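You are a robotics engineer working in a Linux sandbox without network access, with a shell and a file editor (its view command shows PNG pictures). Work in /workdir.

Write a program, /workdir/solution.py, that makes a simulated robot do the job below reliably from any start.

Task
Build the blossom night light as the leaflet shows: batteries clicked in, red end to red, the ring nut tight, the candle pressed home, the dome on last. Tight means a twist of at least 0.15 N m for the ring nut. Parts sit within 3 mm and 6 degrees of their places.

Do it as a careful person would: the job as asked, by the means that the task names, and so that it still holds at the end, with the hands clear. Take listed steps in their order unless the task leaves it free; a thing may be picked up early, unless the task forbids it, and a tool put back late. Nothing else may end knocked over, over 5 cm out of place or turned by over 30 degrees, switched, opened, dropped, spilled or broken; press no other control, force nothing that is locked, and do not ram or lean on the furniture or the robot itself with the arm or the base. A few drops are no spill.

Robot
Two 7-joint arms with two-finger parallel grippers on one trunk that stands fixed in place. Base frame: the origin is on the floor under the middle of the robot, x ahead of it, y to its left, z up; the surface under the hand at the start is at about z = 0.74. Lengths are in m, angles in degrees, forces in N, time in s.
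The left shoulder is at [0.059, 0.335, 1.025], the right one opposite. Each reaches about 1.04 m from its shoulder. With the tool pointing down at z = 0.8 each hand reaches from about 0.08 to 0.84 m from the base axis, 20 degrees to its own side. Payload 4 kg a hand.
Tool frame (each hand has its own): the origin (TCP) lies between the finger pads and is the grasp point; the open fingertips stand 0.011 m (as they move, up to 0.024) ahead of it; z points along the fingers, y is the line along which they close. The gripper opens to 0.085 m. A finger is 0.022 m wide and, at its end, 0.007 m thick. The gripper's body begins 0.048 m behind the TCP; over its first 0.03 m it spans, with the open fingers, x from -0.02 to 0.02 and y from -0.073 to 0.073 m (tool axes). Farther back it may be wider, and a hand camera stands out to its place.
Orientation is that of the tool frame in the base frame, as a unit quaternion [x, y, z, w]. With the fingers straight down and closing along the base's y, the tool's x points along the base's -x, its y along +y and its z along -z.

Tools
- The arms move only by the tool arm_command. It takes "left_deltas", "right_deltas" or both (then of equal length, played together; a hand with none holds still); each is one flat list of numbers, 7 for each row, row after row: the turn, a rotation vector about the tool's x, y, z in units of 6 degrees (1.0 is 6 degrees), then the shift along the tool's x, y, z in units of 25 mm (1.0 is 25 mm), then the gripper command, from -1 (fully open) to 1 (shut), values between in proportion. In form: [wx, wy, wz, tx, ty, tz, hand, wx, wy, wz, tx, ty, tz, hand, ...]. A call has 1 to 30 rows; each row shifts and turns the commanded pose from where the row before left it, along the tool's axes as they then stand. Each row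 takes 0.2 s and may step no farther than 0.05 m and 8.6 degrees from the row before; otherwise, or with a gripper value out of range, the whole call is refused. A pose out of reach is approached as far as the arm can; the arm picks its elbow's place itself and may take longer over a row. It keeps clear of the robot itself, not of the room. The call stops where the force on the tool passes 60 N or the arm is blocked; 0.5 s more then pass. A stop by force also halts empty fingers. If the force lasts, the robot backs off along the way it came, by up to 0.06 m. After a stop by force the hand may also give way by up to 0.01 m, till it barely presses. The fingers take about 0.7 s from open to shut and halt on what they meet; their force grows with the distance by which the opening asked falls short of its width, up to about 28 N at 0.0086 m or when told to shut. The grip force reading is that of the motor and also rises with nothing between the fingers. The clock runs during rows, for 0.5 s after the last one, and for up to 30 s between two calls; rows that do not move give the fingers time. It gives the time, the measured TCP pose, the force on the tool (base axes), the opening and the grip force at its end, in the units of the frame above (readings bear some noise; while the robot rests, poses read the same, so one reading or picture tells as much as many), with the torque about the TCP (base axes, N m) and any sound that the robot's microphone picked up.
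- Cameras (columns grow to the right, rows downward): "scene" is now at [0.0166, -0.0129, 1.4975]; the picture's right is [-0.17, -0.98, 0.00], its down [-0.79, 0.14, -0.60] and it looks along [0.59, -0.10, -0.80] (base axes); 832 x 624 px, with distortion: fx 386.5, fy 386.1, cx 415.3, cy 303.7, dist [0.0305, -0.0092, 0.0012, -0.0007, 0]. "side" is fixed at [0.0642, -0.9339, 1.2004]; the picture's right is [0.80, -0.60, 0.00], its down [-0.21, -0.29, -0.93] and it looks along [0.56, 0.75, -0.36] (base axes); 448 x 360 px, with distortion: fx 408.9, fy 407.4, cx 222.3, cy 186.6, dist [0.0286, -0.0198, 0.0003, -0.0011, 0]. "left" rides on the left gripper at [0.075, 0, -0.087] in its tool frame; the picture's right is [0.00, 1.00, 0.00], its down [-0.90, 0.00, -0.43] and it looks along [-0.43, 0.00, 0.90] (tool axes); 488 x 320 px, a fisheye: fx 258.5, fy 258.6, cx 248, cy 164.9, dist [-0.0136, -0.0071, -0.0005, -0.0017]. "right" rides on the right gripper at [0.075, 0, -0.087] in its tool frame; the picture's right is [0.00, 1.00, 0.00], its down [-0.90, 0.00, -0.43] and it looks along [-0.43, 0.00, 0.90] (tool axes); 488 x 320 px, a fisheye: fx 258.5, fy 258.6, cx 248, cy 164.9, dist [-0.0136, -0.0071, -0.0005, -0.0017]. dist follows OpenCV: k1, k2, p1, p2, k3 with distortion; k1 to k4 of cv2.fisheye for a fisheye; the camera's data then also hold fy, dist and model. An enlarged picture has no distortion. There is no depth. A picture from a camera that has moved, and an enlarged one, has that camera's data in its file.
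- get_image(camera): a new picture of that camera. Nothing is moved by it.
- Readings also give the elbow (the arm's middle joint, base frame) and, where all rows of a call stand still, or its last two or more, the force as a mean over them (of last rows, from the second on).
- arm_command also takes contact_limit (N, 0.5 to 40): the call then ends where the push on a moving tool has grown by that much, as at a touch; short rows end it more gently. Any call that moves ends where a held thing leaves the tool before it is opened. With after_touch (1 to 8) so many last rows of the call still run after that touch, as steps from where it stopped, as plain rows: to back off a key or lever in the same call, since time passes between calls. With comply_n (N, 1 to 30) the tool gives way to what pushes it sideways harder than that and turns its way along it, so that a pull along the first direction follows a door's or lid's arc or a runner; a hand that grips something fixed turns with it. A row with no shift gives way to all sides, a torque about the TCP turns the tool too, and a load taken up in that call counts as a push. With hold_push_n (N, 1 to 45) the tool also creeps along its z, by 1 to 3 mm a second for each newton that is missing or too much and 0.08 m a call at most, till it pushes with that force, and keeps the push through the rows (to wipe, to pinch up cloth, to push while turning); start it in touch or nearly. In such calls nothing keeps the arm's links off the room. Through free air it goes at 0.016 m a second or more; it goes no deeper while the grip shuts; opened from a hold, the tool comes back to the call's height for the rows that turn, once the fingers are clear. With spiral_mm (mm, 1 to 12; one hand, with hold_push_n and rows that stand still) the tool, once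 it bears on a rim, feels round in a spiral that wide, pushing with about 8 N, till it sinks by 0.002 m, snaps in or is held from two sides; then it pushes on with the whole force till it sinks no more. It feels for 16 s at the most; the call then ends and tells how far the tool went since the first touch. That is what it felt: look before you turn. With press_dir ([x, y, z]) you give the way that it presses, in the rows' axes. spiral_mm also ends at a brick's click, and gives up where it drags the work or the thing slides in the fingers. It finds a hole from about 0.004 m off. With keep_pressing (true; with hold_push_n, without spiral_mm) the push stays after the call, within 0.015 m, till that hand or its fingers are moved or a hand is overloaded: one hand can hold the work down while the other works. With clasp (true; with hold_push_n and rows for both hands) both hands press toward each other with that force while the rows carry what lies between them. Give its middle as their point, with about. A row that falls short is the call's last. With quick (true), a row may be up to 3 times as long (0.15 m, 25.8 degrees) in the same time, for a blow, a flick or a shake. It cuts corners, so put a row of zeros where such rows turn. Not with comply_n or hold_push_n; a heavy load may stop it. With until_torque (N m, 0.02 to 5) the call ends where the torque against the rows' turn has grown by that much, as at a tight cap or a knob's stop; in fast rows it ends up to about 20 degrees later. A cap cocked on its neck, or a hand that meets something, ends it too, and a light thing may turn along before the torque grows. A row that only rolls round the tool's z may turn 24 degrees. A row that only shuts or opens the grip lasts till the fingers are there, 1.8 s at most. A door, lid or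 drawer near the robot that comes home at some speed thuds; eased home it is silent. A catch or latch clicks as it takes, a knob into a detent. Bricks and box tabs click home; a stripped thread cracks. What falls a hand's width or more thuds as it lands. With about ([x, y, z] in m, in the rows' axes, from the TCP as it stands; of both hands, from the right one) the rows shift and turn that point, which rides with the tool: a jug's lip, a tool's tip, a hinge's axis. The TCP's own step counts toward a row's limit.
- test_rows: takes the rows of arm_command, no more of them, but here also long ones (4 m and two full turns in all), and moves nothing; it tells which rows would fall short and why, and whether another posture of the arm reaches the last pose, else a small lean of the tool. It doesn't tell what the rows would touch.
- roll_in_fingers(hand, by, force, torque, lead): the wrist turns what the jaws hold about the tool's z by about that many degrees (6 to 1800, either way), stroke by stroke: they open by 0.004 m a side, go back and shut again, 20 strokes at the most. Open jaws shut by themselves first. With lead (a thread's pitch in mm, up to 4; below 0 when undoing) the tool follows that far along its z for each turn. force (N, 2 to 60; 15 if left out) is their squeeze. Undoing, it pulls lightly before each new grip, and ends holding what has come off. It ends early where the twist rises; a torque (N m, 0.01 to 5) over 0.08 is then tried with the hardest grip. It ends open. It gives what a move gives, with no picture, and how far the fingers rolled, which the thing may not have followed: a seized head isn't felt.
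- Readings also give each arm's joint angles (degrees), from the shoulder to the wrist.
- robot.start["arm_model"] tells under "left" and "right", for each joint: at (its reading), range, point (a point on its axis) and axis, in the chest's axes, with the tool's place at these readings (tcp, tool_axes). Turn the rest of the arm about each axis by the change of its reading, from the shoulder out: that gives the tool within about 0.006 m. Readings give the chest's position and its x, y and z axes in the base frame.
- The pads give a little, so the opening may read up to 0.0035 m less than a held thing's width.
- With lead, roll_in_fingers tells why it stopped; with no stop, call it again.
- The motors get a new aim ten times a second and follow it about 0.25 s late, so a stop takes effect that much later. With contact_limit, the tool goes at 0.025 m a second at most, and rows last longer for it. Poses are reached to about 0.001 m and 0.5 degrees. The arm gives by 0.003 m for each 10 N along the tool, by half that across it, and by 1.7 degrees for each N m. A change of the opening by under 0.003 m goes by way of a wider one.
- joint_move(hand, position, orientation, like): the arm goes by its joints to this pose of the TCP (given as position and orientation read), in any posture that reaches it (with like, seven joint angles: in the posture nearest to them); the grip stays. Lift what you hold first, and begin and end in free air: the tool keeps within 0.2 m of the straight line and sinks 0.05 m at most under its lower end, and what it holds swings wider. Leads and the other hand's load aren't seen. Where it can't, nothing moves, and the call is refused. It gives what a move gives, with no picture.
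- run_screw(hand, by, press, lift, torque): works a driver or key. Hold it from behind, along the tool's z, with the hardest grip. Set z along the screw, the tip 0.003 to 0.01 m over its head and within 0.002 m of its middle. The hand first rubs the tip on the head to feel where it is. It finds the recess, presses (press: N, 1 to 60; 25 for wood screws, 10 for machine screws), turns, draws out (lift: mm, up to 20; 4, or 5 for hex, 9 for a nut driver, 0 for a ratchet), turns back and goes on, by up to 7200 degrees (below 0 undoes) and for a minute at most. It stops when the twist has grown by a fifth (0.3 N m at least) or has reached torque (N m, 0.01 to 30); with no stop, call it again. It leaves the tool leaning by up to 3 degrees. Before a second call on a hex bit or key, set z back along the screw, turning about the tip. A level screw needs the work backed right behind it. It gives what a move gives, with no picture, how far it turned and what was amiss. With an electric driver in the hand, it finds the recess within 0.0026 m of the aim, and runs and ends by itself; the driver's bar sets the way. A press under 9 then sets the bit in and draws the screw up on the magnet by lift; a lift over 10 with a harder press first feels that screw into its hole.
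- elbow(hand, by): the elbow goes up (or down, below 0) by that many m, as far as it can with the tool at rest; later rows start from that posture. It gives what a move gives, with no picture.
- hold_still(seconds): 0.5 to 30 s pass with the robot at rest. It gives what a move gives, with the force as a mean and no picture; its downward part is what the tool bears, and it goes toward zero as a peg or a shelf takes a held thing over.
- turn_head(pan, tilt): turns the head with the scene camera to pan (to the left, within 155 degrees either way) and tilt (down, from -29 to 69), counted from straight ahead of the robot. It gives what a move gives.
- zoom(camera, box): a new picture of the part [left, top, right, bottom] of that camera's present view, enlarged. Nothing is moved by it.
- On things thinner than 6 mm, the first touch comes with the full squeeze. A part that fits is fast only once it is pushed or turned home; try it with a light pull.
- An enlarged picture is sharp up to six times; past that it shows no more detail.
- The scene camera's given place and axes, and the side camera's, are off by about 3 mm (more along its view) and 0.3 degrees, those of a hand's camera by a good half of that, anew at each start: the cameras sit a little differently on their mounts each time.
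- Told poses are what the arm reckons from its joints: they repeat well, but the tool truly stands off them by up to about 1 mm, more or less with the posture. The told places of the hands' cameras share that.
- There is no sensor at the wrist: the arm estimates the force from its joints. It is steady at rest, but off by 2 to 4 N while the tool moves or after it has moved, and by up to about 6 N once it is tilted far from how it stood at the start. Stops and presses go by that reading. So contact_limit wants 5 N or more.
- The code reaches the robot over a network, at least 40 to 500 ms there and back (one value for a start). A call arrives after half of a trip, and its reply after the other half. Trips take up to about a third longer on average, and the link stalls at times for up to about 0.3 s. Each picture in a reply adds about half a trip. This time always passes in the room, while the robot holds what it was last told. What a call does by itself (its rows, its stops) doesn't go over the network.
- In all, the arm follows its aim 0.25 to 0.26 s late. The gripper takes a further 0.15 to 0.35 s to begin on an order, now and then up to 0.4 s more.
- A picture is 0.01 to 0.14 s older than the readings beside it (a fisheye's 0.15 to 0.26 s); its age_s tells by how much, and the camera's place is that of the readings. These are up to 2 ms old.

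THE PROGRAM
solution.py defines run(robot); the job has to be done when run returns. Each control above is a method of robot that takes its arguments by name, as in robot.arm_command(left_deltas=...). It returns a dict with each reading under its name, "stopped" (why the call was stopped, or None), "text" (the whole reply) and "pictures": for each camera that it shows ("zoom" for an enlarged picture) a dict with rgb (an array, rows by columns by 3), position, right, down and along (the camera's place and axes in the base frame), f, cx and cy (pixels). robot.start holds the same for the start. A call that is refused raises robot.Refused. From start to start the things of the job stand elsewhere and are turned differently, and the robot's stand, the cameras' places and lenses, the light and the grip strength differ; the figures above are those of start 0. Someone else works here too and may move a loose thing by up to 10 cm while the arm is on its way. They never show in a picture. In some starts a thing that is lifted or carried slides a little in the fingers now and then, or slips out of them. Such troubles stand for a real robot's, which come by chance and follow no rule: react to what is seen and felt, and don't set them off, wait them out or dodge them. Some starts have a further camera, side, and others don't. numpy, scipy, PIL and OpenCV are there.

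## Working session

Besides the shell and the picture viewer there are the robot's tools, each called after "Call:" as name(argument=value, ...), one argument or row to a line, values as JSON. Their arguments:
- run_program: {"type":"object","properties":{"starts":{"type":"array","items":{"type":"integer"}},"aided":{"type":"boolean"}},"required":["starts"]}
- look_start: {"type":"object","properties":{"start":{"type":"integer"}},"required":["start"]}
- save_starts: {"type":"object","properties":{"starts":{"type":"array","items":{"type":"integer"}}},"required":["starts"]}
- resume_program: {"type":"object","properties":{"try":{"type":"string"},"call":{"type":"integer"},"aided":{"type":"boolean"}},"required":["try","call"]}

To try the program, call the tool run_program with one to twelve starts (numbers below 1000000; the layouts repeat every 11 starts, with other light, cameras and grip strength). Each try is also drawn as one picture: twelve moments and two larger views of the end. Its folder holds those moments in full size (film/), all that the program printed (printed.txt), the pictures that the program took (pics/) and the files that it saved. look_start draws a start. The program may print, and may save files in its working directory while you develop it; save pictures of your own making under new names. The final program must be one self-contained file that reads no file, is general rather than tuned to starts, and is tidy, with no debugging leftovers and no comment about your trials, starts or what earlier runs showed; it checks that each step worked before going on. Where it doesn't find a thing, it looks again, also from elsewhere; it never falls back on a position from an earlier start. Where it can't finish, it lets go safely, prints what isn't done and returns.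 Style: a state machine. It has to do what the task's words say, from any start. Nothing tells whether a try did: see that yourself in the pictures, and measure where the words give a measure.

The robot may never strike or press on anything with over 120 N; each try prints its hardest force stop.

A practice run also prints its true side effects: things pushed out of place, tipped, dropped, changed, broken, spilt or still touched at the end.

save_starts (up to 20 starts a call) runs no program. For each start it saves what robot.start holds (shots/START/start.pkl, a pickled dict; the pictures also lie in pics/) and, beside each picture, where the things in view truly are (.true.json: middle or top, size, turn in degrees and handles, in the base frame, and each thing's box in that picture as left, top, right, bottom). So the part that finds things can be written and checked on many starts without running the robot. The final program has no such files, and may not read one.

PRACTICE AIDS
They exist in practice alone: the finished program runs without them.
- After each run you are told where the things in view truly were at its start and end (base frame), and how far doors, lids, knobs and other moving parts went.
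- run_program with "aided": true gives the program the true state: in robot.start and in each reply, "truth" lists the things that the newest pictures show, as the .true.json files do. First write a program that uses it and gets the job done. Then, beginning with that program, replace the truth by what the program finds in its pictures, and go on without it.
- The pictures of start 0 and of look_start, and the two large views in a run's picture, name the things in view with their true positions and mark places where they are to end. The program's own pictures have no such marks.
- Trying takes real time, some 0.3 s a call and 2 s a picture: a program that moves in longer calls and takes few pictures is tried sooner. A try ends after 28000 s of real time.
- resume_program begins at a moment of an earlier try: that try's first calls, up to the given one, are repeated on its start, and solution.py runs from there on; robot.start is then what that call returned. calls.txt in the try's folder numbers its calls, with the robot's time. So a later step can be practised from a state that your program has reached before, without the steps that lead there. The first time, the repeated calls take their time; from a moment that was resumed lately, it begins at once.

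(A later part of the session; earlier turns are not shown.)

View /workdir/v/a.png

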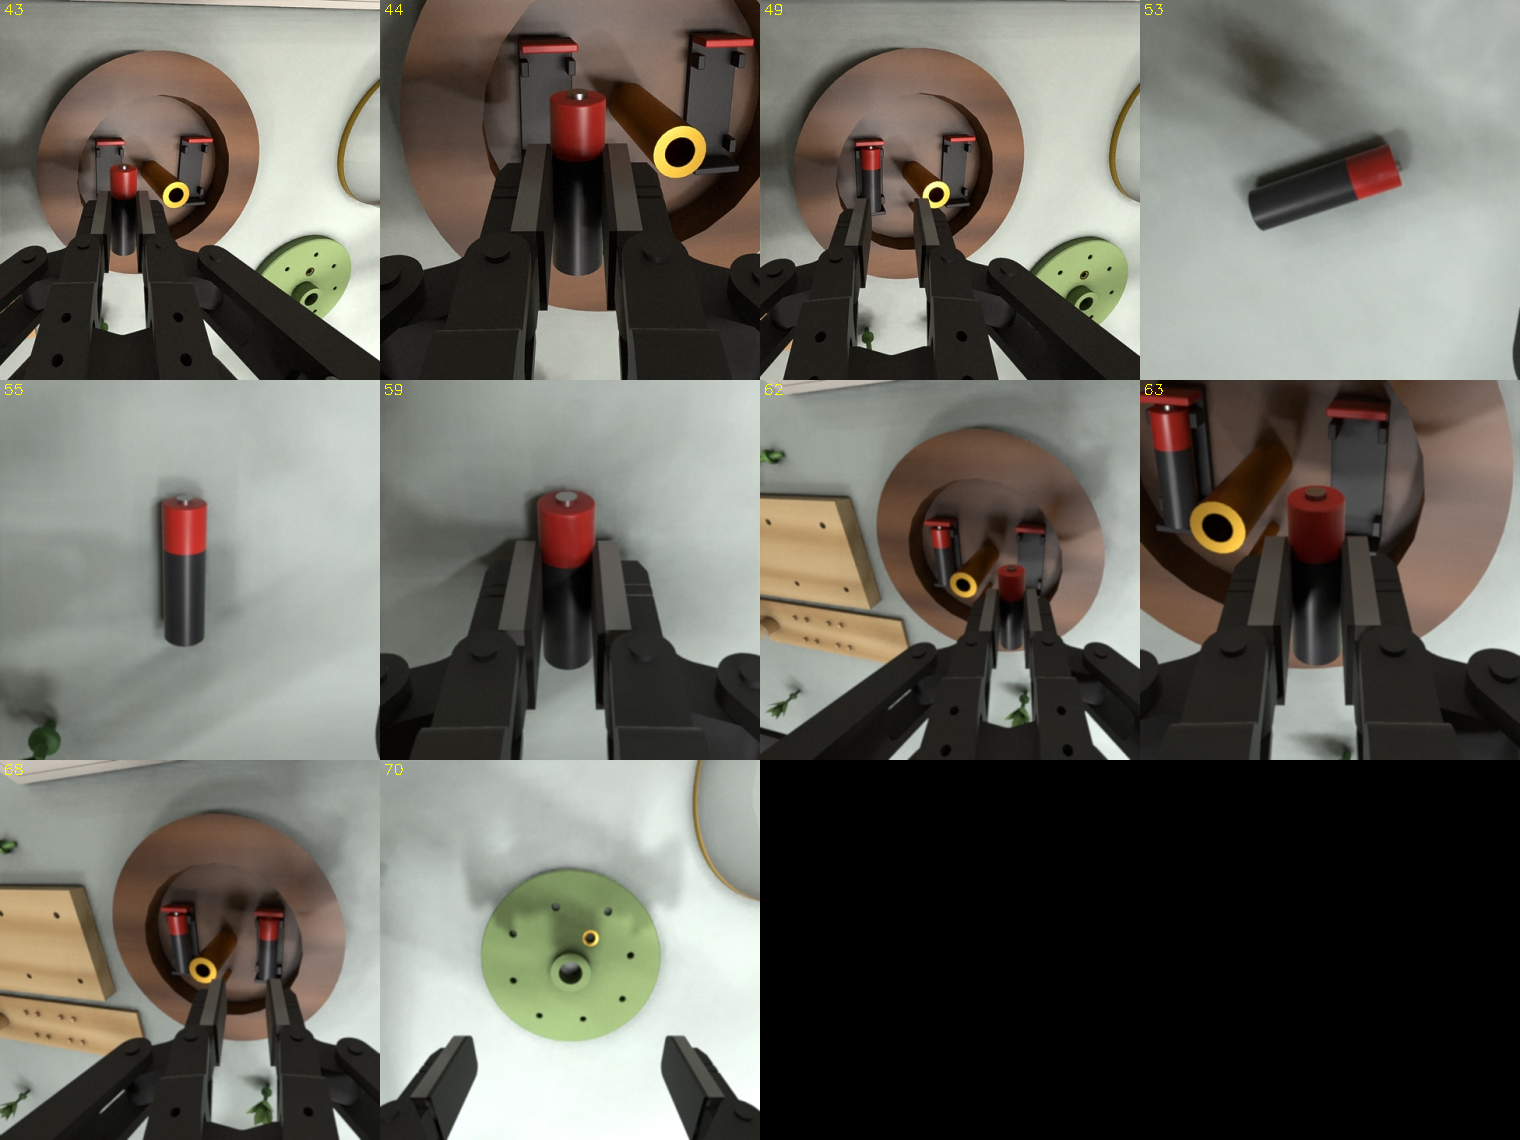

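View /workdir/v/b.png

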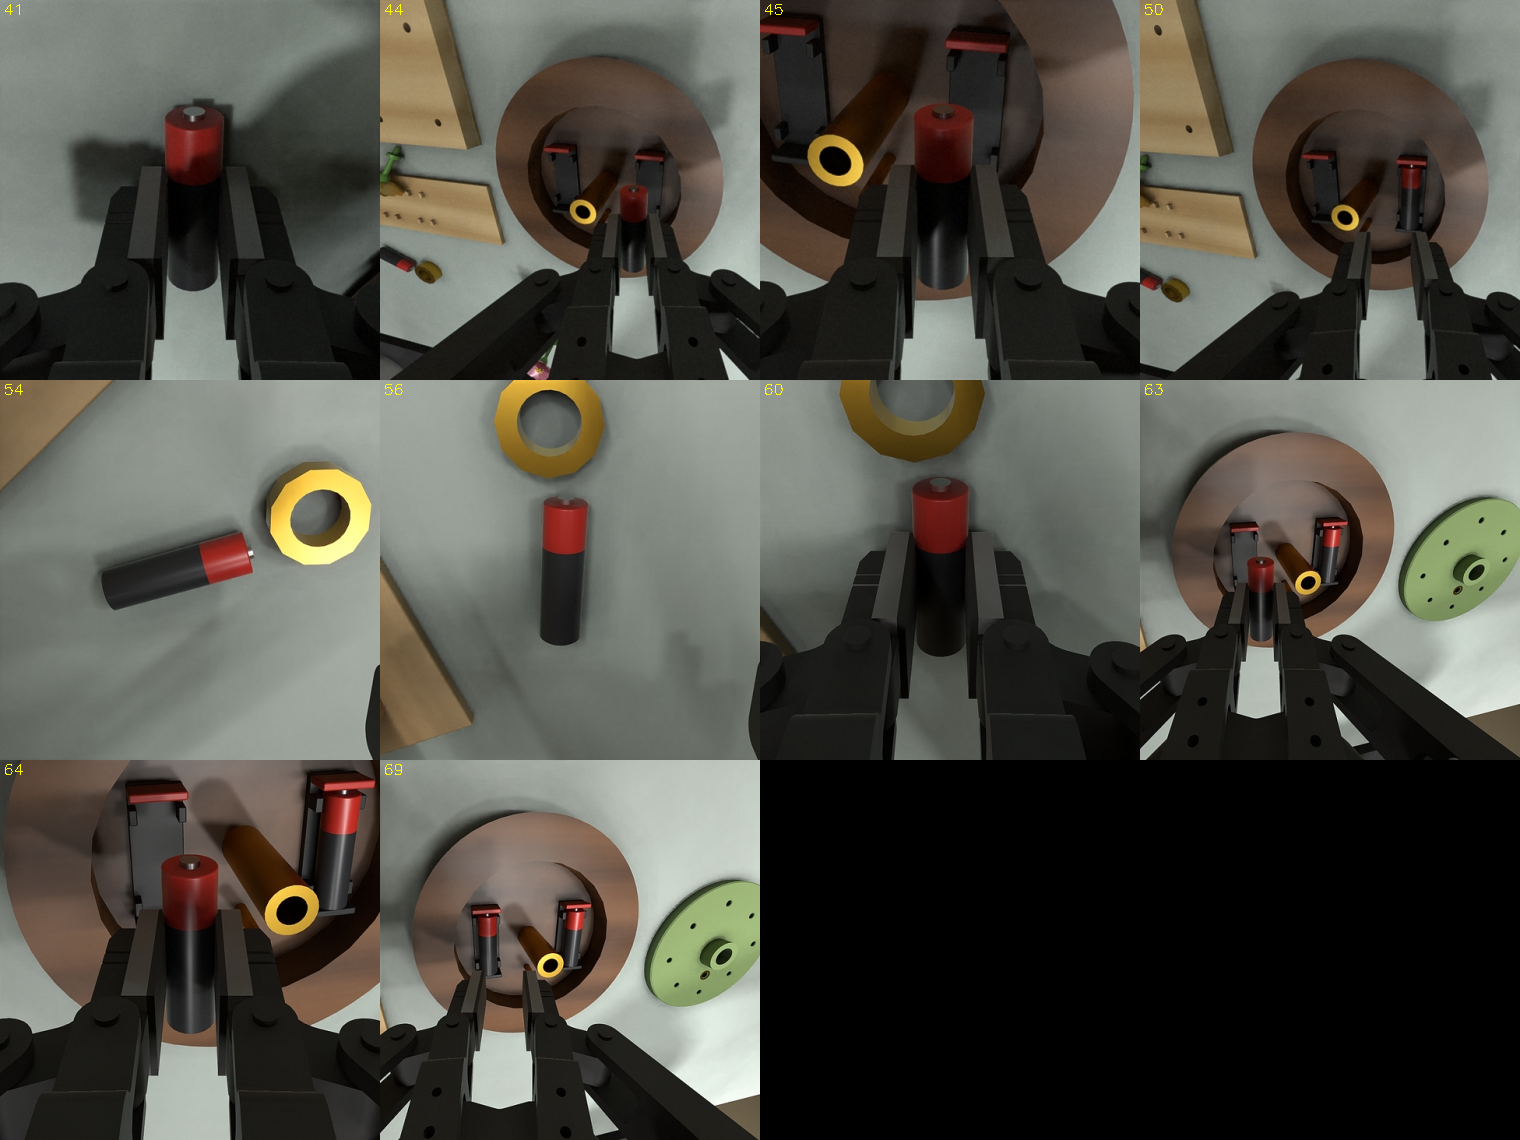

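Call:
run_program(
  starts=[114,115,116,117,118,119,120,121,122,123,124],
)

```text
start 114: the program ran to its end; ended at 700 s after 461 calls; force stops 0; side effects: none; picture: runs/034_start114/film.png
truly, at the start (base frame, m): lamp base middle [0.575, -0.2, 0.772], turned -90.0 degrees; deck middle [0.449, -0.403, 0.751], turned -171.0 degrees; leaf pick middle [0.779, 0.203, 0.762], turned 18.0 degrees; blossom pick middle [0.755, 0.121, 0.766], turned 43.0 degrees; leaf pick middle [0.616, 0.013, 0.77], turned -90.0 degrees; blossom pick middle [0.595, 0.229, 0.766], turned -61.0 degrees; leaf pick middle [0.437, -0.126, 0.762], turned 162.0 degrees; blossom pick middle [0.719, -0.157, 0.766], turned -148.0 degrees; leaf pick middle [0.702, -0.258, 0.762], turned 81.0 degrees; blossom pick middle [0.416, 0.169, 0.766], turned 49.0 degrees; dome middle [0.682, -0.453, 0.817], turned -98.0 degrees; battery middle [0.409, 0.026, 0.747], turned 15.0 degrees; battery middle [0.847, 0.043, 0.747], turned 108.0 degrees; ring nut middle [0.375, -0.183, 0.745], turned 156.0 degrees; electric candle middle [0.536, 0.141, 0.791], turned 88.0 degrees; cell rest middle [0.533, 0.051, 0.75], turned -92.0 degrees
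truly, at the end (base frame, m): lamp base middle [0.573, -0.2, 0.772], turned -106.0 degrees; deck middle [0.574, -0.2, 0.781], turned -106.0 degrees; leaf pick middle [0.626, -0.214, 0.792], turned 12.0 degrees; blossom pick middle [0.55, -0.156, 0.796], turned 13.0 degrees; leaf pick middle [0.522, -0.184, 0.792], turned -79.0 degrees; blossom pick middle [0.53, -0.224, 0.796], turned -109.0 degrees; leaf pick middle [0.588, -0.148, 0.792], turned 138.0 degrees; blossom pick middle [0.597, -0.244, 0.796], turned -38.0 degrees; leaf pick middle [0.559, -0.252, 0.792], turned 93.0 degrees; blossom pick middle [0.618, -0.175, 0.796], turned 91.0 degrees; dome middle [0.573, -0.201, 0.847], turned -68.0 degrees; battery middle [0.563, -0.235, 0.761], turned -105.0 degrees; battery middle [0.583, -0.166, 0.761], turned -106.0 degrees; ring nut middle [0.573, -0.2, 0.797], turned 96.0 degrees; electric candle middle [0.574, -0.2, 0.836], turned 73.0 degrees; teal t-shirt middle [0.693, -0.72, 0.772], its own corners (two of the hem, then the upper outer ends) [[0.614, -0.725, 0.741], [0.686, -0.716, 0.741], [0.743, -0.819, 0.741], [0.639, -0.644, 0.741]], the middle of its top edge [0.777, -0.743, 0.745], 20% lying open
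While planting the blossoms: the fingers did not close on the pink
The night light is built.

start 115: the program ran to its end; ended at 745 s after 472 calls; force stops 0; side effects: none; picture: runs/034_start115/film.png
truly, at the start (base frame, m): lamp base middle [0.582, -0.102, 0.772], turned -90.0 degrees; deck middle [0.472, -0.342, 0.751], turned 54.0 degrees; leaf pick middle [0.734, 0.159, 0.762], turned 48.0 degrees; blossom pick middle [0.554, 0.335, 0.766], turned 5.0 degrees; leaf pick middle [0.416, 0.073, 0.762], turned 28.0 degrees; blossom pick middle [0.783, 0.219, 0.766], turned 90.0 degrees; leaf pick middle [0.737, 0.008, 0.762], turned 94.0 degrees; blossom pick middle [0.727, -0.119, 0.766], turned -126.0 degrees; leaf pick middle [0.365, 0.337, 0.762], turned -16.0 degrees; blossom pick middle [0.639, 0.268, 0.751], turned 79.0 degrees; dome middle [0.693, -0.41, 0.817], turned -97.0 degrees; battery middle [0.842, 0.296, 0.747], turned -56.0 degrees; battery middle [0.414, 0.262, 0.747], turned -40.0 degrees; ring nut middle [0.423, 0.185, 0.745], turned -161.0 degrees; electric candle middle [0.515, 0.235, 0.791], turned 90.0 degrees; cell rest middle [0.515, 0.145, 0.75], turned -90.0 degrees
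truly, at the end (base frame, m): lamp base middle [0.586, -0.098, 0.772], turned -101.0 degrees; deck middle [0.586, -0.098, 0.781], turned -101.0 degrees; leaf pick middle [0.577, -0.152, 0.792], turned -30.0 degrees; blossom pick middle [0.559, -0.057, 0.796], turned -78.0 degrees; leaf pick middle [0.597, -0.045, 0.792], turned 5.0 degrees; blossom pick middle [0.545, -0.127, 0.796], turned 141.0 degrees; leaf pick middle [0.64, -0.109, 0.792], turned 91.0 degrees; blossom pick middle [0.614, -0.14, 0.796], turned 105.0 degrees; leaf pick middle [0.533, -0.088, 0.792], turned 18.0 degrees; blossom pick middle [0.629, -0.07, 0.796], turned -151.0 degrees; dome middle [0.587, -0.098, 0.847], turned -67.0 degrees; battery middle [0.579, -0.134, 0.761], turned -101.0 degrees; battery middle [0.592, -0.063, 0.761], turned -102.0 degrees; ring nut middle [0.586, -0.098, 0.797], turned -158.0 degrees; electric candle middle [0.586, -0.098, 0.835], turned 74.0 degrees; teal t-shirt middle [0.693, -0.62, 0.772], its own corners (two of the hem, then the upper outer ends) [[0.614, -0.625, 0.741], [0.686, -0.616, 0.741], [0.743, -0.719, 0.741], [0.638, -0.544, 0.741]], the middle of its top edge [0.777, -0.643, 0.745], 20% lying open
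The night light is built.

start 116: the program ran to its end; ended at 716 s after 431 calls; force stops 0; side effects: none; picture: runs/034_start116/film.png
truly, at the start (base frame, m): lamp base middle [0.617, -0.096, 0.772], turned -91.0 degrees; deck middle [0.537, -0.389, 0.751], turned -72.0 degrees; leaf pick middle [0.638, 0.211, 0.762], turned -135.0 degrees; blossom pick middle [0.767, 0.294, 0.766], turned 146.0 degrees; leaf pick middle [0.481, -0.057, 0.762], turned 13.0 degrees; blossom pick middle [0.751, -0.018, 0.766], turned -31.0 degrees; leaf pick middle [0.777, 0.162, 0.762], turned -85.0 degrees; blossom pick middle [0.843, 0.17, 0.766], turned 39.0 degrees; leaf pick middle [0.695, -0.231, 0.762], turned -49.0 degrees; blossom pick middle [0.423, 0.117, 0.766], turned 147.0 degrees; dome middle [0.737, -0.364, 0.817], turned -87.0 degrees; battery middle [0.54, 0.036, 0.753], turned 64.0 degrees; battery middle [0.584, 0.327, 0.747], turned 105.0 degrees; ring nut middle [0.475, 0.297, 0.745], turned 153.0 degrees; electric candle middle [0.559, 0.225, 0.791], turned 90.0 degrees; cell rest middle [0.559, 0.135, 0.75], turned -90.0 degrees
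truly, at the end (base frame, m): lamp base middle [0.615, -0.093, 0.772], turned -102.0 degrees; deck middle [0.614, -0.093, 0.781], turned -101.0 degrees; leaf pick middle [0.604, -0.145, 0.792], turned -28.0 degrees; blossom pick middle [0.642, -0.135, 0.796], turned -30.0 degrees; leaf pick middle [0.562, -0.082, 0.792], turned 11.0 degrees; blossom pick middle [0.572, -0.12, 0.796], turned -6.0 degrees; leaf pick middle [0.667, -0.104, 0.792], turned -130.0 degrees; blossom pick middle [0.586, -0.051, 0.796], turned -49.0 degrees; leaf pick middle [0.625, -0.04, 0.792], turned -28.0 degrees; blossom pick middle [0.656, -0.065, 0.796], turned 73.0 degrees; dome middle [0.615, -0.093, 0.847], turned -57.0 degrees; battery middle [0.608, -0.128, 0.761], turned -102.0 degrees; battery middle [0.622, -0.058, 0.761], turned -102.0 degrees; ring nut middle [0.615, -0.093, 0.797], turned 125.0 degrees; electric candle middle [0.616, -0.093, 0.836], turned 74.0 degrees; teal t-shirt middle [0.743, -0.621, 0.772], its own corners (two of the hem, then the upper outer ends) [[0.664, -0.625, 0.741], [0.736, -0.617, 0.741], [0.792, -0.719, 0.741], [0.688, -0.544, 0.741]], the middle of its top edge [0.827, -0.643, 0.745], 20% lying open
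The night light is built.

start 117: the program ran to its end; ended at 706 s after 471 calls; force stops 0; side effects: none; picture: runs/034_start117/film.png
truly, at the start (base frame, m): lamp base middle [0.576, -0.187, 0.772], turned -93.0 degrees; deck middle [0.487, -0.429, 0.751], turned 4.0 degrees; leaf pick middle [0.502, 0.204, 0.762], turned 139.0 degrees; blossom pick middle [0.716, -0.055, 0.766], turned -57.0 degrees; leaf pick middle [0.596, 0.261, 0.762], turned 29.0 degrees; blossom pick middle [0.727, -0.212, 0.766], turned -127.0 degrees; leaf pick middle [0.732, -0.346, 0.762], turned 82.0 degrees; blossom pick middle [0.421, 0.017, 0.766], turned -142.0 degrees; leaf pick middle [0.337, 0.148, 0.762], turned -162.0 degrees; blossom pick middle [0.678, 0.194, 0.766], turned 118.0 degrees; dome middle [0.693, -0.513, 0.817], turned -89.0 degrees; battery middle [0.852, 0.066, 0.747], turned -22.0 degrees; battery middle [0.794, 0.085, 0.747], turned -153.0 degrees; ring nut middle [0.403, -0.293, 0.745], turned -176.0 degrees; electric candle middle [0.515, 0.135, 0.791], turned 90.0 degrees; cell rest middle [0.515, 0.045, 0.75], turned -90.0 degrees
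truly, at the end (base frame, m): lamp base middle [0.579, -0.19, 0.772], turned -104.0 degrees; deck middle [0.58, -0.19, 0.781], turned -104.0 degrees; leaf pick middle [0.527, -0.176, 0.792], turned 142.0 degrees; blossom pick middle [0.605, -0.233, 0.796], turned -25.0 degrees; leaf pick middle [0.632, -0.203, 0.792], turned -1.0 degrees; blossom pick middle [0.537, -0.215, 0.796], turned -52.0 degrees; leaf pick middle [0.566, -0.242, 0.792], turned 102.0 degrees; blossom pick middle [0.554, -0.146, 0.796], turned -142.0 degrees; leaf pick middle [0.593, -0.138, 0.792], turned 162.0 degrees; blossom pick middle [0.623, -0.163, 0.796], turned -55.0 degrees; dome middle [0.58, -0.191, 0.847], turned -44.0 degrees; battery middle [0.57, -0.225, 0.761], turned -104.0 degrees; battery middle [0.587, -0.155, 0.761], turned -104.0 degrees; ring nut middle [0.579, -0.19, 0.797], turned 155.0 degrees; electric candle middle [0.578, -0.189, 0.836], turned 61.0 degrees; teal t-shirt middle [0.693, -0.72, 0.772], its own corners (two of the hem, then the upper outer ends) [[0.614, -0.725, 0.741], [0.686, -0.716, 0.741], [0.743, -0.819, 0.741], [0.639, -0.644, 0.741]], the middle of its top edge [0.777, -0.743, 0.745], 20% lying open
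While planting the blossoms: the fingers did not close on the pink
The night light is built.

start 118: the program ran to its end; ended at 695 s after 464 calls; force stops 0; side effects: none; picture: runs/034_start118/film.png
truly, at the start (base frame, m): lamp base middle [0.625, -0.1, 0.772], turned -90.0 degrees; deck middle [0.507, -0.337, 0.751], turned -159.0 degrees; leaf pick middle [0.665, 0.359, 0.762], turned 38.0 degrees; blossom pick middle [0.753, 0.243, 0.766], turned -20.0 degrees; leaf pick middle [0.451, -0.093, 0.762], turned 19.0 degrees; blossom pick middle [0.761, -0.038, 0.766], turned 28.0 degrees; leaf pick middle [0.716, -0.23, 0.762], turned -89.0 degrees; blossom pick middle [0.665, 0.051, 0.774], turned -87.0 degrees; leaf pick middle [0.559, 0.322, 0.762], turned -58.0 degrees; blossom pick middle [0.424, 0.191, 0.766], turned -105.0 degrees; dome middle [0.736, -0.376, 0.817], turned -90.0 degrees; battery middle [0.476, 0.299, 0.747], turned 130.0 degrees; battery middle [0.489, 0.086, 0.747], turned -50.0 degrees; ring nut middle [0.816, 0.171, 0.745], turned 171.0 degrees; electric candle middle [0.567, 0.221, 0.791], turned 89.0 degrees; cell rest middle [0.566, 0.131, 0.75], turned -91.0 degrees
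truly, at the end (base frame, m): lamp base middle [0.624, -0.1, 0.772], turned -99.0 degrees; deck middle [0.625, -0.1, 0.781], turned -100.0 degrees; leaf pick middle [0.615, -0.154, 0.792], turned 3.0 degrees; blossom pick middle [0.653, -0.142, 0.796], turned -177.0 degrees; leaf pick middle [0.571, -0.09, 0.792], turned 31.0 degrees; blossom pick middle [0.583, -0.13, 0.796], turned 13.0 degrees; leaf pick middle [0.678, -0.11, 0.792], turned -83.0 degrees; blossom pick middle [0.596, -0.059, 0.796], turned -87.0 degrees; leaf pick middle [0.634, -0.048, 0.792], turned -115.0 degrees; blossom pick middle [0.667, -0.072, 0.796], turned -93.0 degrees; dome middle [0.624, -0.099, 0.847], turned -60.0 degrees; battery middle [0.63, -0.064, 0.761], turned -99.0 degrees; battery middle [0.618, -0.135, 0.761], turned -100.0 degrees; ring nut middle [0.624, -0.1, 0.797], turned 32.0 degrees; electric candle middle [0.624, -0.1, 0.835], turned 76.0 degrees; teal t-shirt middle [0.743, -0.621, 0.772], its own corners (two of the hem, then the upper outer ends) [[0.664, -0.625, 0.741], [0.736, -0.617, 0.741], [0.792, -0.719, 0.741], [0.688, -0.544, 0.741]], the middle of its top edge [0.827, -0.643, 0.745], 20% lying open
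While setting the ring nut on the post: the fingers did not close on the nut
The night light is built.

start 119: the program ran to its end; ended at 737 s after 432 calls; force stops 0; side effects: none; picture: runs/034_start119/film.png
truly, at the start (base frame, m): lamp base middle [0.695, -0.136, 0.772], turned -3.0 degrees; deck middle [0.45, -0.207, 0.751], turned 81.0 degrees; leaf pick middle [0.828, 0.128, 0.762], turned -76.0 degrees; blossom pick middle [0.923, 0.203, 0.766], turned 140.0 degrees; leaf pick middle [0.693, 0.289, 0.762], turned -115.0 degrees; blossom pick middle [0.594, 0.331, 0.766], turned 103.0 degrees; leaf pick middle [0.433, 0.192, 0.762], turned 150.0 degrees; blossom pick middle [0.44, 0.087, 0.766], turned 96.0 degrees; leaf pick middle [0.785, 0.192, 0.762], turned 116.0 degrees; blossom pick middle [0.461, -0.062, 0.766], turned -83.0 degrees; dome middle [0.65, -0.461, 0.817], turned 0.0 degrees; battery middle [0.578, 0.09, 0.753], turned -163.0 degrees; battery middle [0.607, 0.252, 0.747], turned -116.0 degrees; ring nut middle [0.556, -0.079, 0.745], turned -162.0 degrees; electric candle middle [0.584, 0.184, 0.791], turned 84.0 degrees; cell rest middle [0.575, 0.094, 0.75], turned -96.0 degrees
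truly, at the end (base frame, m): lamp base middle [0.694, -0.131, 0.772], turned -12.0 degrees; deck middle [0.694, -0.13, 0.781], turned -12.0 degrees; leaf pick middle [0.683, -0.184, 0.792], turned -107.0 degrees; blossom pick middle [0.735, -0.102, 0.796], turned 83.0 degrees; leaf pick middle [0.64, -0.12, 0.792], turned 106.0 degrees; blossom pick middle [0.722, -0.173, 0.796], turned 96.0 degrees; leaf pick middle [0.704, -0.078, 0.792], turned 136.0 degrees; blossom pick middle [0.652, -0.159, 0.796], turned 155.0 degrees; leaf pick middle [0.747, -0.142, 0.792], turned 162.0 degrees; blossom pick middle [0.666, -0.088, 0.796], turned -85.0 degrees; dome middle [0.694, -0.13, 0.847], turned 30.0 degrees; battery middle [0.659, -0.124, 0.761], turned -11.0 degrees; battery middle [0.729, -0.139, 0.761], turned -12.0 degrees; ring nut middle [0.694, -0.131, 0.797], turned 161.0 degrees; electric candle middle [0.693, -0.132, 0.836], turned 69.0 degrees; teal t-shirt middle [0.743, -0.671, 0.772], its own corners (two of the hem, then the upper outer ends) [[0.664, -0.675, 0.741], [0.736, -0.667, 0.741], [0.792, -0.769, 0.741], [0.688, -0.594, 0.741]], the middle of its top edge [0.827, -0.693, 0.745], 20% lying open
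The night light is built.

start 120: the program ran to its end; ended at 729 s after 477 calls; force stops 0; side effects: none; picture: runs/034_start120/film.png
truly, at the start (base frame, m): lamp base middle [0.593, -0.131, 0.772], turned -88.0 degrees; deck middle [0.451, -0.379, 0.751], turned 154.0 degrees; leaf pick middle [0.668, 0.331, 0.762], turned -4.0 degrees; blossom pick middle [0.522, 0.298, 0.766], turned 83.0 degrees; leaf pick middle [0.713, 0.261, 0.749], turned 118.0 degrees; blossom pick middle [0.731, -0.07, 0.766], turned 11.0 degrees; leaf pick middle [0.668, -0.289, 0.762], turned 67.0 degrees; blossom pick middle [0.603, -0.266, 0.766], turned 86.0 degrees; leaf pick middle [0.426, 0.225, 0.762], turned -155.0 degrees; blossom pick middle [0.607, 0.154, 0.774], turned -91.0 degrees; dome middle [0.766, -0.413, 0.817], turned -93.0 degrees; battery middle [0.764, 0.331, 0.747], turned 136.0 degrees; battery middle [0.883, 0.236, 0.747], turned 35.0 degrees; ring nut middle [0.395, 0.087, 0.745], turned -66.0 degrees; electric candle middle [0.515, 0.235, 0.791], turned 90.0 degrees; cell rest middle [0.515, 0.145, 0.75], turned -90.0 degrees
truly, at the end (base frame, m): lamp base middle [0.594, -0.135, 0.772], turned -110.0 degrees; deck middle [0.595, -0.135, 0.781], turned -111.0 degrees; leaf pick middle [0.575, -0.185, 0.792], turned 44.0 degrees; blossom pick middle [0.615, -0.181, 0.796], turned 55.0 degrees; leaf pick middle [0.645, -0.153, 0.792], turned 175.0 degrees; blossom pick middle [0.549, -0.156, 0.796], turned -1.0 degrees; leaf pick middle [0.615, -0.084, 0.792], turned 85.0 degrees; blossom pick middle [0.573, -0.089, 0.796], turned 145.0 degrees; leaf pick middle [0.543, -0.116, 0.792], turned -155.0 degrees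; blossom pick middle [0.64, -0.114, 0.796], turned 16.0 degrees; dome middle [0.595, -0.135, 0.847], turned -63.0 degrees; battery middle [0.607, -0.101, 0.761], turned -111.0 degrees; battery middle [0.582, -0.168, 0.761], turned -111.0 degrees; ring nut middle [0.594, -0.135, 0.797], turned -132.0 degrees; electric candle middle [0.594, -0.134, 0.835], turned 75.0 degrees; teal t-shirt middle [0.693, -0.621, 0.772], its own corners (two of the hem, then the upper outer ends) [[0.614, -0.625, 0.741], [0.686, -0.617, 0.741], [0.742, -0.719, 0.741], [0.638, -0.544, 0.741]], the middle of its top edge [0.777, -0.643, 0.745], 20% lying open
While planting the blossoms: the yellow left the fingers
The night light is built.

start 121: the program ran to its end; ended at 733 s after 446 calls; force stops 0; side effects: none; picture: runs/034_start121/film.png
truly, at the start (base frame, m): lamp base middle [0.643, -0.197, 0.772], turned -91.0 degrees; deck middle [0.467, -0.4, 0.751], turned 83.0 degrees; leaf pick middle [0.363, 0.161, 0.762], turned -103.0 degrees; blossom pick middle [0.628, 0.257, 0.766], turned 108.0 degrees; leaf pick middle [0.776, 0.053, 0.762], turned -121.0 degrees; blossom pick middle [0.717, 0.017, 0.751], turned -122.0 degrees; leaf pick middle [0.466, -0.228, 0.762], turned 78.0 degrees; blossom pick middle [0.476, -0.149, 0.766], turned -148.0 degrees; leaf pick middle [0.664, 0.086, 0.77], turned -91.0 degrees; blossom pick middle [0.48, 0.257, 0.766], turned 114.0 degrees; dome middle [0.655, -0.491, 0.817], turned -95.0 degrees; battery middle [0.45, -0.065, 0.747], turned -19.0 degrees; battery middle [0.388, 0.077, 0.747], turned -126.0 degrees; ring nut middle [0.729, 0.112, 0.745], turned 120.0 degrees; electric candle middle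 [0.517, 0.121, 0.791], turned 89.0 degrees; cell rest middle [0.516, 0.031, 0.75], turned -91.0 degrees
truly, at the end (base frame, m): lamp base middle [0.646, -0.194, 0.772], turned -100.0 degrees; deck middle [0.647, -0.193, 0.781], turned -100.0 degrees; leaf pick middle [0.594, -0.183, 0.792], turned -145.0 degrees; blossom pick middle [0.618, -0.152, 0.796], turned 13.0 degrees; leaf pick middle [0.638, -0.246, 0.792], turned -13.0 degrees; blossom pick middle [0.688, -0.164, 0.796], turned 90.0 degrees; leaf pick middle [0.7, -0.203, 0.792], turned 45.0 degrees; blossom pick middle [0.676, -0.234, 0.796], turned -135.0 degrees; leaf pick middle [0.657, -0.14, 0.792], turned -146.0 degrees; blossom pick middle [0.606, -0.223, 0.796], turned 83.0 degrees; dome middle [0.648, -0.194, 0.847], turned -65.0 degrees; battery middle [0.653, -0.159, 0.762], turned 80.0 degrees; battery middle [0.64, -0.229, 0.761], turned -101.0 degrees; ring nut middle [0.646, -0.194, 0.797], turned 9.0 degrees; electric candle middle [0.645, -0.193, 0.836], turned 59.0 degrees; teal t-shirt middle [0.693, -0.721, 0.772], its own corners (two of the hem, then the upper outer ends) [[0.614, -0.725, 0.741], [0.686, -0.717, 0.741], [0.742, -0.819, 0.741], [0.638, -0.644, 0.741]], the middle of its top edge [0.777, -0.743, 0.745], 20% lying open
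The night light is built.

start 122: the program ran to its end; ended at 855 s after 485 calls; force stops 0; side effects: none; picture: runs/034_start122/film.png
truly, at the start (base frame, m): lamp base middle [0.582, -0.044, 0.772], turned -88.0 degrees; deck middle [0.47, -0.293, 0.751], turned 163.0 degrees; leaf pick middle [0.773, 0.285, 0.762], turned 170.0 degrees; blossom pick middle [0.616, 0.1, 0.774], turned 43.0 degrees; leaf pick middle [0.719, 0.045, 0.762], turned -7.0 degrees; blossom pick middle [0.438, 0.367, 0.766], turned 118.0 degrees; leaf pick middle [0.723, -0.134, 0.762], turned 28.0 degrees; blossom pick middle [0.827, 0.226, 0.766], turned 166.0 degrees; leaf pick middle [0.684, 0.227, 0.77], turned -90.0 degrees; blossom pick middle [0.627, 0.4, 0.766], turned 102.0 degrees; dome middle [0.694, -0.363, 0.817], turned -84.0 degrees; battery middle [0.406, 0.07, 0.747], turned -144.0 degrees; battery middle [0.379, 0.283, 0.747], turned -5.0 degrees; ring nut middle [0.515, 0.173, 0.751], turned -29.0 degrees; electric candle middle [0.515, 0.285, 0.791], turned 90.0 degrees; cell rest middle [0.515, 0.195, 0.75], turned -90.0 degrees
truly, at the end (base frame, m): lamp base middle [0.589, -0.036, 0.772], turned 105.0 degrees; deck middle [0.588, -0.036, 0.781], turned 104.0 degrees; leaf pick middle [0.536, -0.049, 0.792], turned 101.0 degrees; blossom pick middle [0.545, -0.01, 0.796], turned -108.0 degrees; leaf pick middle [0.601, -0.088, 0.792], turned -19.0 degrees; blossom pick middle [0.561, -0.08, 0.796], turned 159.0 degrees; leaf pick middle [0.575, 0.017, 0.792], turned 50.0 degrees; blossom pick middle [0.631, -0.063, 0.796], turned 164.0 degrees; leaf pick middle [0.64, -0.023, 0.792], turned -121.0 degrees; blossom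 pick middle [0.614, 0.007, 0.796], turned 98.0 degrees; dome middle [0.589, -0.037, 0.847], turned -54.0 degrees; battery middle [0.598, -0.071, 0.761], turned 104.0 degrees; battery middle [0.579, -0.001, 0.761], turned 104.0 degrees; ring nut middle [0.589, -0.036, 0.797], turned 18.0 degrees; electric candle middle [0.589, -0.036, 0.835], turned 75.0 degrees; teal t-shirt middle [0.693, -0.571, 0.772], its own corners (two of the hem, then the upper outer ends) [[0.614, -0.575, 0.741], [0.686, -0.567, 0.741], [0.742, -0.669, 0.741], [0.638, -0.494, 0.741]], the middle of its top edge [0.777, -0.593, 0.745], 20% lying open
While tightening the ring nut: the ring nut sat askew on the post
While planting the blossoms: the fingers did not close on the pink
The night light is built.

start 123: the program ran to its end; ended at 656 s after 401 calls; force stops 0; side effects: none; picture: runs/034_start123/film.png
truly, at the start (base frame, m): lamp base middle [0.575, -0.2, 0.772], turned -90.0 degrees; deck middle [0.54, -0.413, 0.751], turned -85.0 degrees; leaf pick middle [0.814, 0.155, 0.762], turned 165.0 degrees; blossom pick middle [0.597, 0.236, 0.766], turned -19.0 degrees; leaf pick middle [0.718, -0.047, 0.762], turned -176.0 degrees; blossom pick middle [0.473, 0.249, 0.766], turned -138.0 degrees; leaf pick middle [0.421, -0.1, 0.762], turned 155.0 degrees; blossom pick middle [0.326, -0.117, 0.766], turned 74.0 degrees; leaf pick middle [0.736, 0.24, 0.762], turned -8.0 degrees; blossom pick middle [0.564, 0.039, 0.753], turned -167.0 degrees; dome middle [0.719, -0.509, 0.817], turned -80.0 degrees; battery middle [0.42, 0.111, 0.747], turned -24.0 degrees; battery middle [0.425, -0.213, 0.747], turned 38.0 degrees; ring nut middle [0.406,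 0.065, 0.745], turned -174.0 degrees; electric candle middle [0.515, 0.135, 0.791], turned 90.0 degrees; cell rest middle [0.515, 0.045, 0.75], turned -90.0 degrees
truly, at the end (base frame, m): lamp base middle [0.578, -0.196, 0.772], turned -107.0 degrees; deck middle [0.579, -0.197, 0.781], turned -106.0 degrees; leaf pick middle [0.63, -0.212, 0.792], turned 129.0 degrees; blossom pick middle [0.555, -0.153, 0.796], turned -140.0 degrees; leaf pick middle [0.527, -0.181, 0.792], turned -157.0 degrees; blossom pick middle [0.624, -0.172, 0.796], turned 148.0 degrees; leaf pick middle [0.594, -0.144, 0.792], turned 131.0 degrees; blossom pick middle [0.603, -0.241, 0.796], turned -75.0 degrees; leaf pick middle [0.564, -0.248, 0.792], turned 172.0 degrees; blossom pick middle [0.535, -0.221, 0.796], turned 128.0 degrees; dome middle [0.58, -0.196, 0.847], turned -35.0 degrees; battery middle [0.589, -0.162, 0.761], turned 73.0 degrees; battery middle [0.568, -0.231, 0.761], turned -107.0 degrees; ring nut middle [0.578, -0.196, 0.797], turned 123.0 degrees; electric candle middle [0.579, -0.196, 0.836], turned 60.0 degrees; teal t-shirt middle [0.693, -0.721, 0.772], its own corners (two of the hem, then the upper outer ends) [[0.614, -0.725, 0.741], [0.686, -0.717, 0.741], [0.742, -0.819, 0.741], [0.638, -0.644, 0.741]], the middle of its top edge [0.777, -0.743, 0.745], 20% lying open
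The night light is built.

start 124: the program ran to its end; ended at 941 s after 586 calls; force stops 0; side effects: none; picture: runs/034_start124/film.png
truly, at the start (base frame, m): lamp base middle [0.644, -0.201, 0.772], turned -86.0 degrees; deck middle [0.524, -0.431, 0.751], turned 63.0 degrees; leaf pick middle [0.748, 0.24, 0.762], turned 59.0 degrees; blossom pick middle [0.677, 0.215, 0.766], turned 166.0 degrees; leaf pick middle [0.83, 0.06, 0.762], turned -18.0 degrees; blossom pick middle [0.403, 0.129, 0.766], turned -173.0 degrees; leaf pick middle [0.496, -0.142, 0.762], turned -4.0 degrees; blossom pick middle [0.717, -0.344, 0.766], turned -33.0 degrees; leaf pick middle [0.424, -0.1, 0.762], turned 97.0 degrees; blossom pick middle [0.437, -0.215, 0.766], turned -79.0 degrees; dome middle [0.745, -0.475, 0.817], turned -90.0 degrees; battery middle [0.783, -0.005, 0.747], turned -163.0 degrees; battery middle [0.625, 0.243, 0.747], turned 3.0 degrees; ring nut middle [0.559, 0.207, 0.745], turned -130.0 degrees; electric candle middle [0.565, 0.135, 0.791], turned 90.0 degrees; cell rest middle [0.565, 0.045, 0.75], turned -90.0 degrees
truly, at the end (base frame, m): lamp base middle [0.641, -0.191, 0.772], turned -94.0 degrees; deck middle [0.641, -0.192, 0.781], turned -94.0 degrees; leaf pick middle [0.644, -0.138, 0.792], turned 115.0 degrees; blossom pick middle [0.607, -0.154, 0.796], turned 65.0 degrees; leaf pick middle [0.587, -0.188, 0.792], turned -45.0 degrees; blossom pick middle [0.678, -0.159, 0.796], turned 149.0 degrees; leaf pick middle [0.695, -0.196, 0.792], turned -174.0 degrees; blossom pick middle [0.674, -0.231, 0.796], turned -111.0 degrees; leaf pick middle [0.637, -0.246, 0.792], turned 72.0 degrees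; blossom pick middle [0.603, -0.225, 0.796], turned -156.0 degrees; dome middle [0.641, -0.192, 0.847], turned -60.0 degrees; battery middle [0.644, -0.155, 0.762], turned -95.0 degrees; battery middle [0.639, -0.227, 0.761], turned -93.0 degrees; ring nut middle [0.641, -0.191, 0.797], turned 169.0 degrees; electric candle middle [0.641, -0.191, 0.835], turned 59.0 degrees; teal t-shirt middle [0.743, -0.72, 0.772], its own corners (two of the hem, then the upper outer ends) [[0.664, -0.725, 0.741], [0.736, -0.716, 0.741], [0.793, -0.819, 0.741], [0.689, -0.644, 0.741]], the middle of its top edge [0.827, -0.743, 0.745], 20% lying open
While planting the leaves: the leaf left the fingers
While planting the leaves: the leaf left the fingers
While planting the leaves: no hand can grip the leaf where it is
While planting the leaves: no hand can grip the leaf where it is
The night light is built.
```

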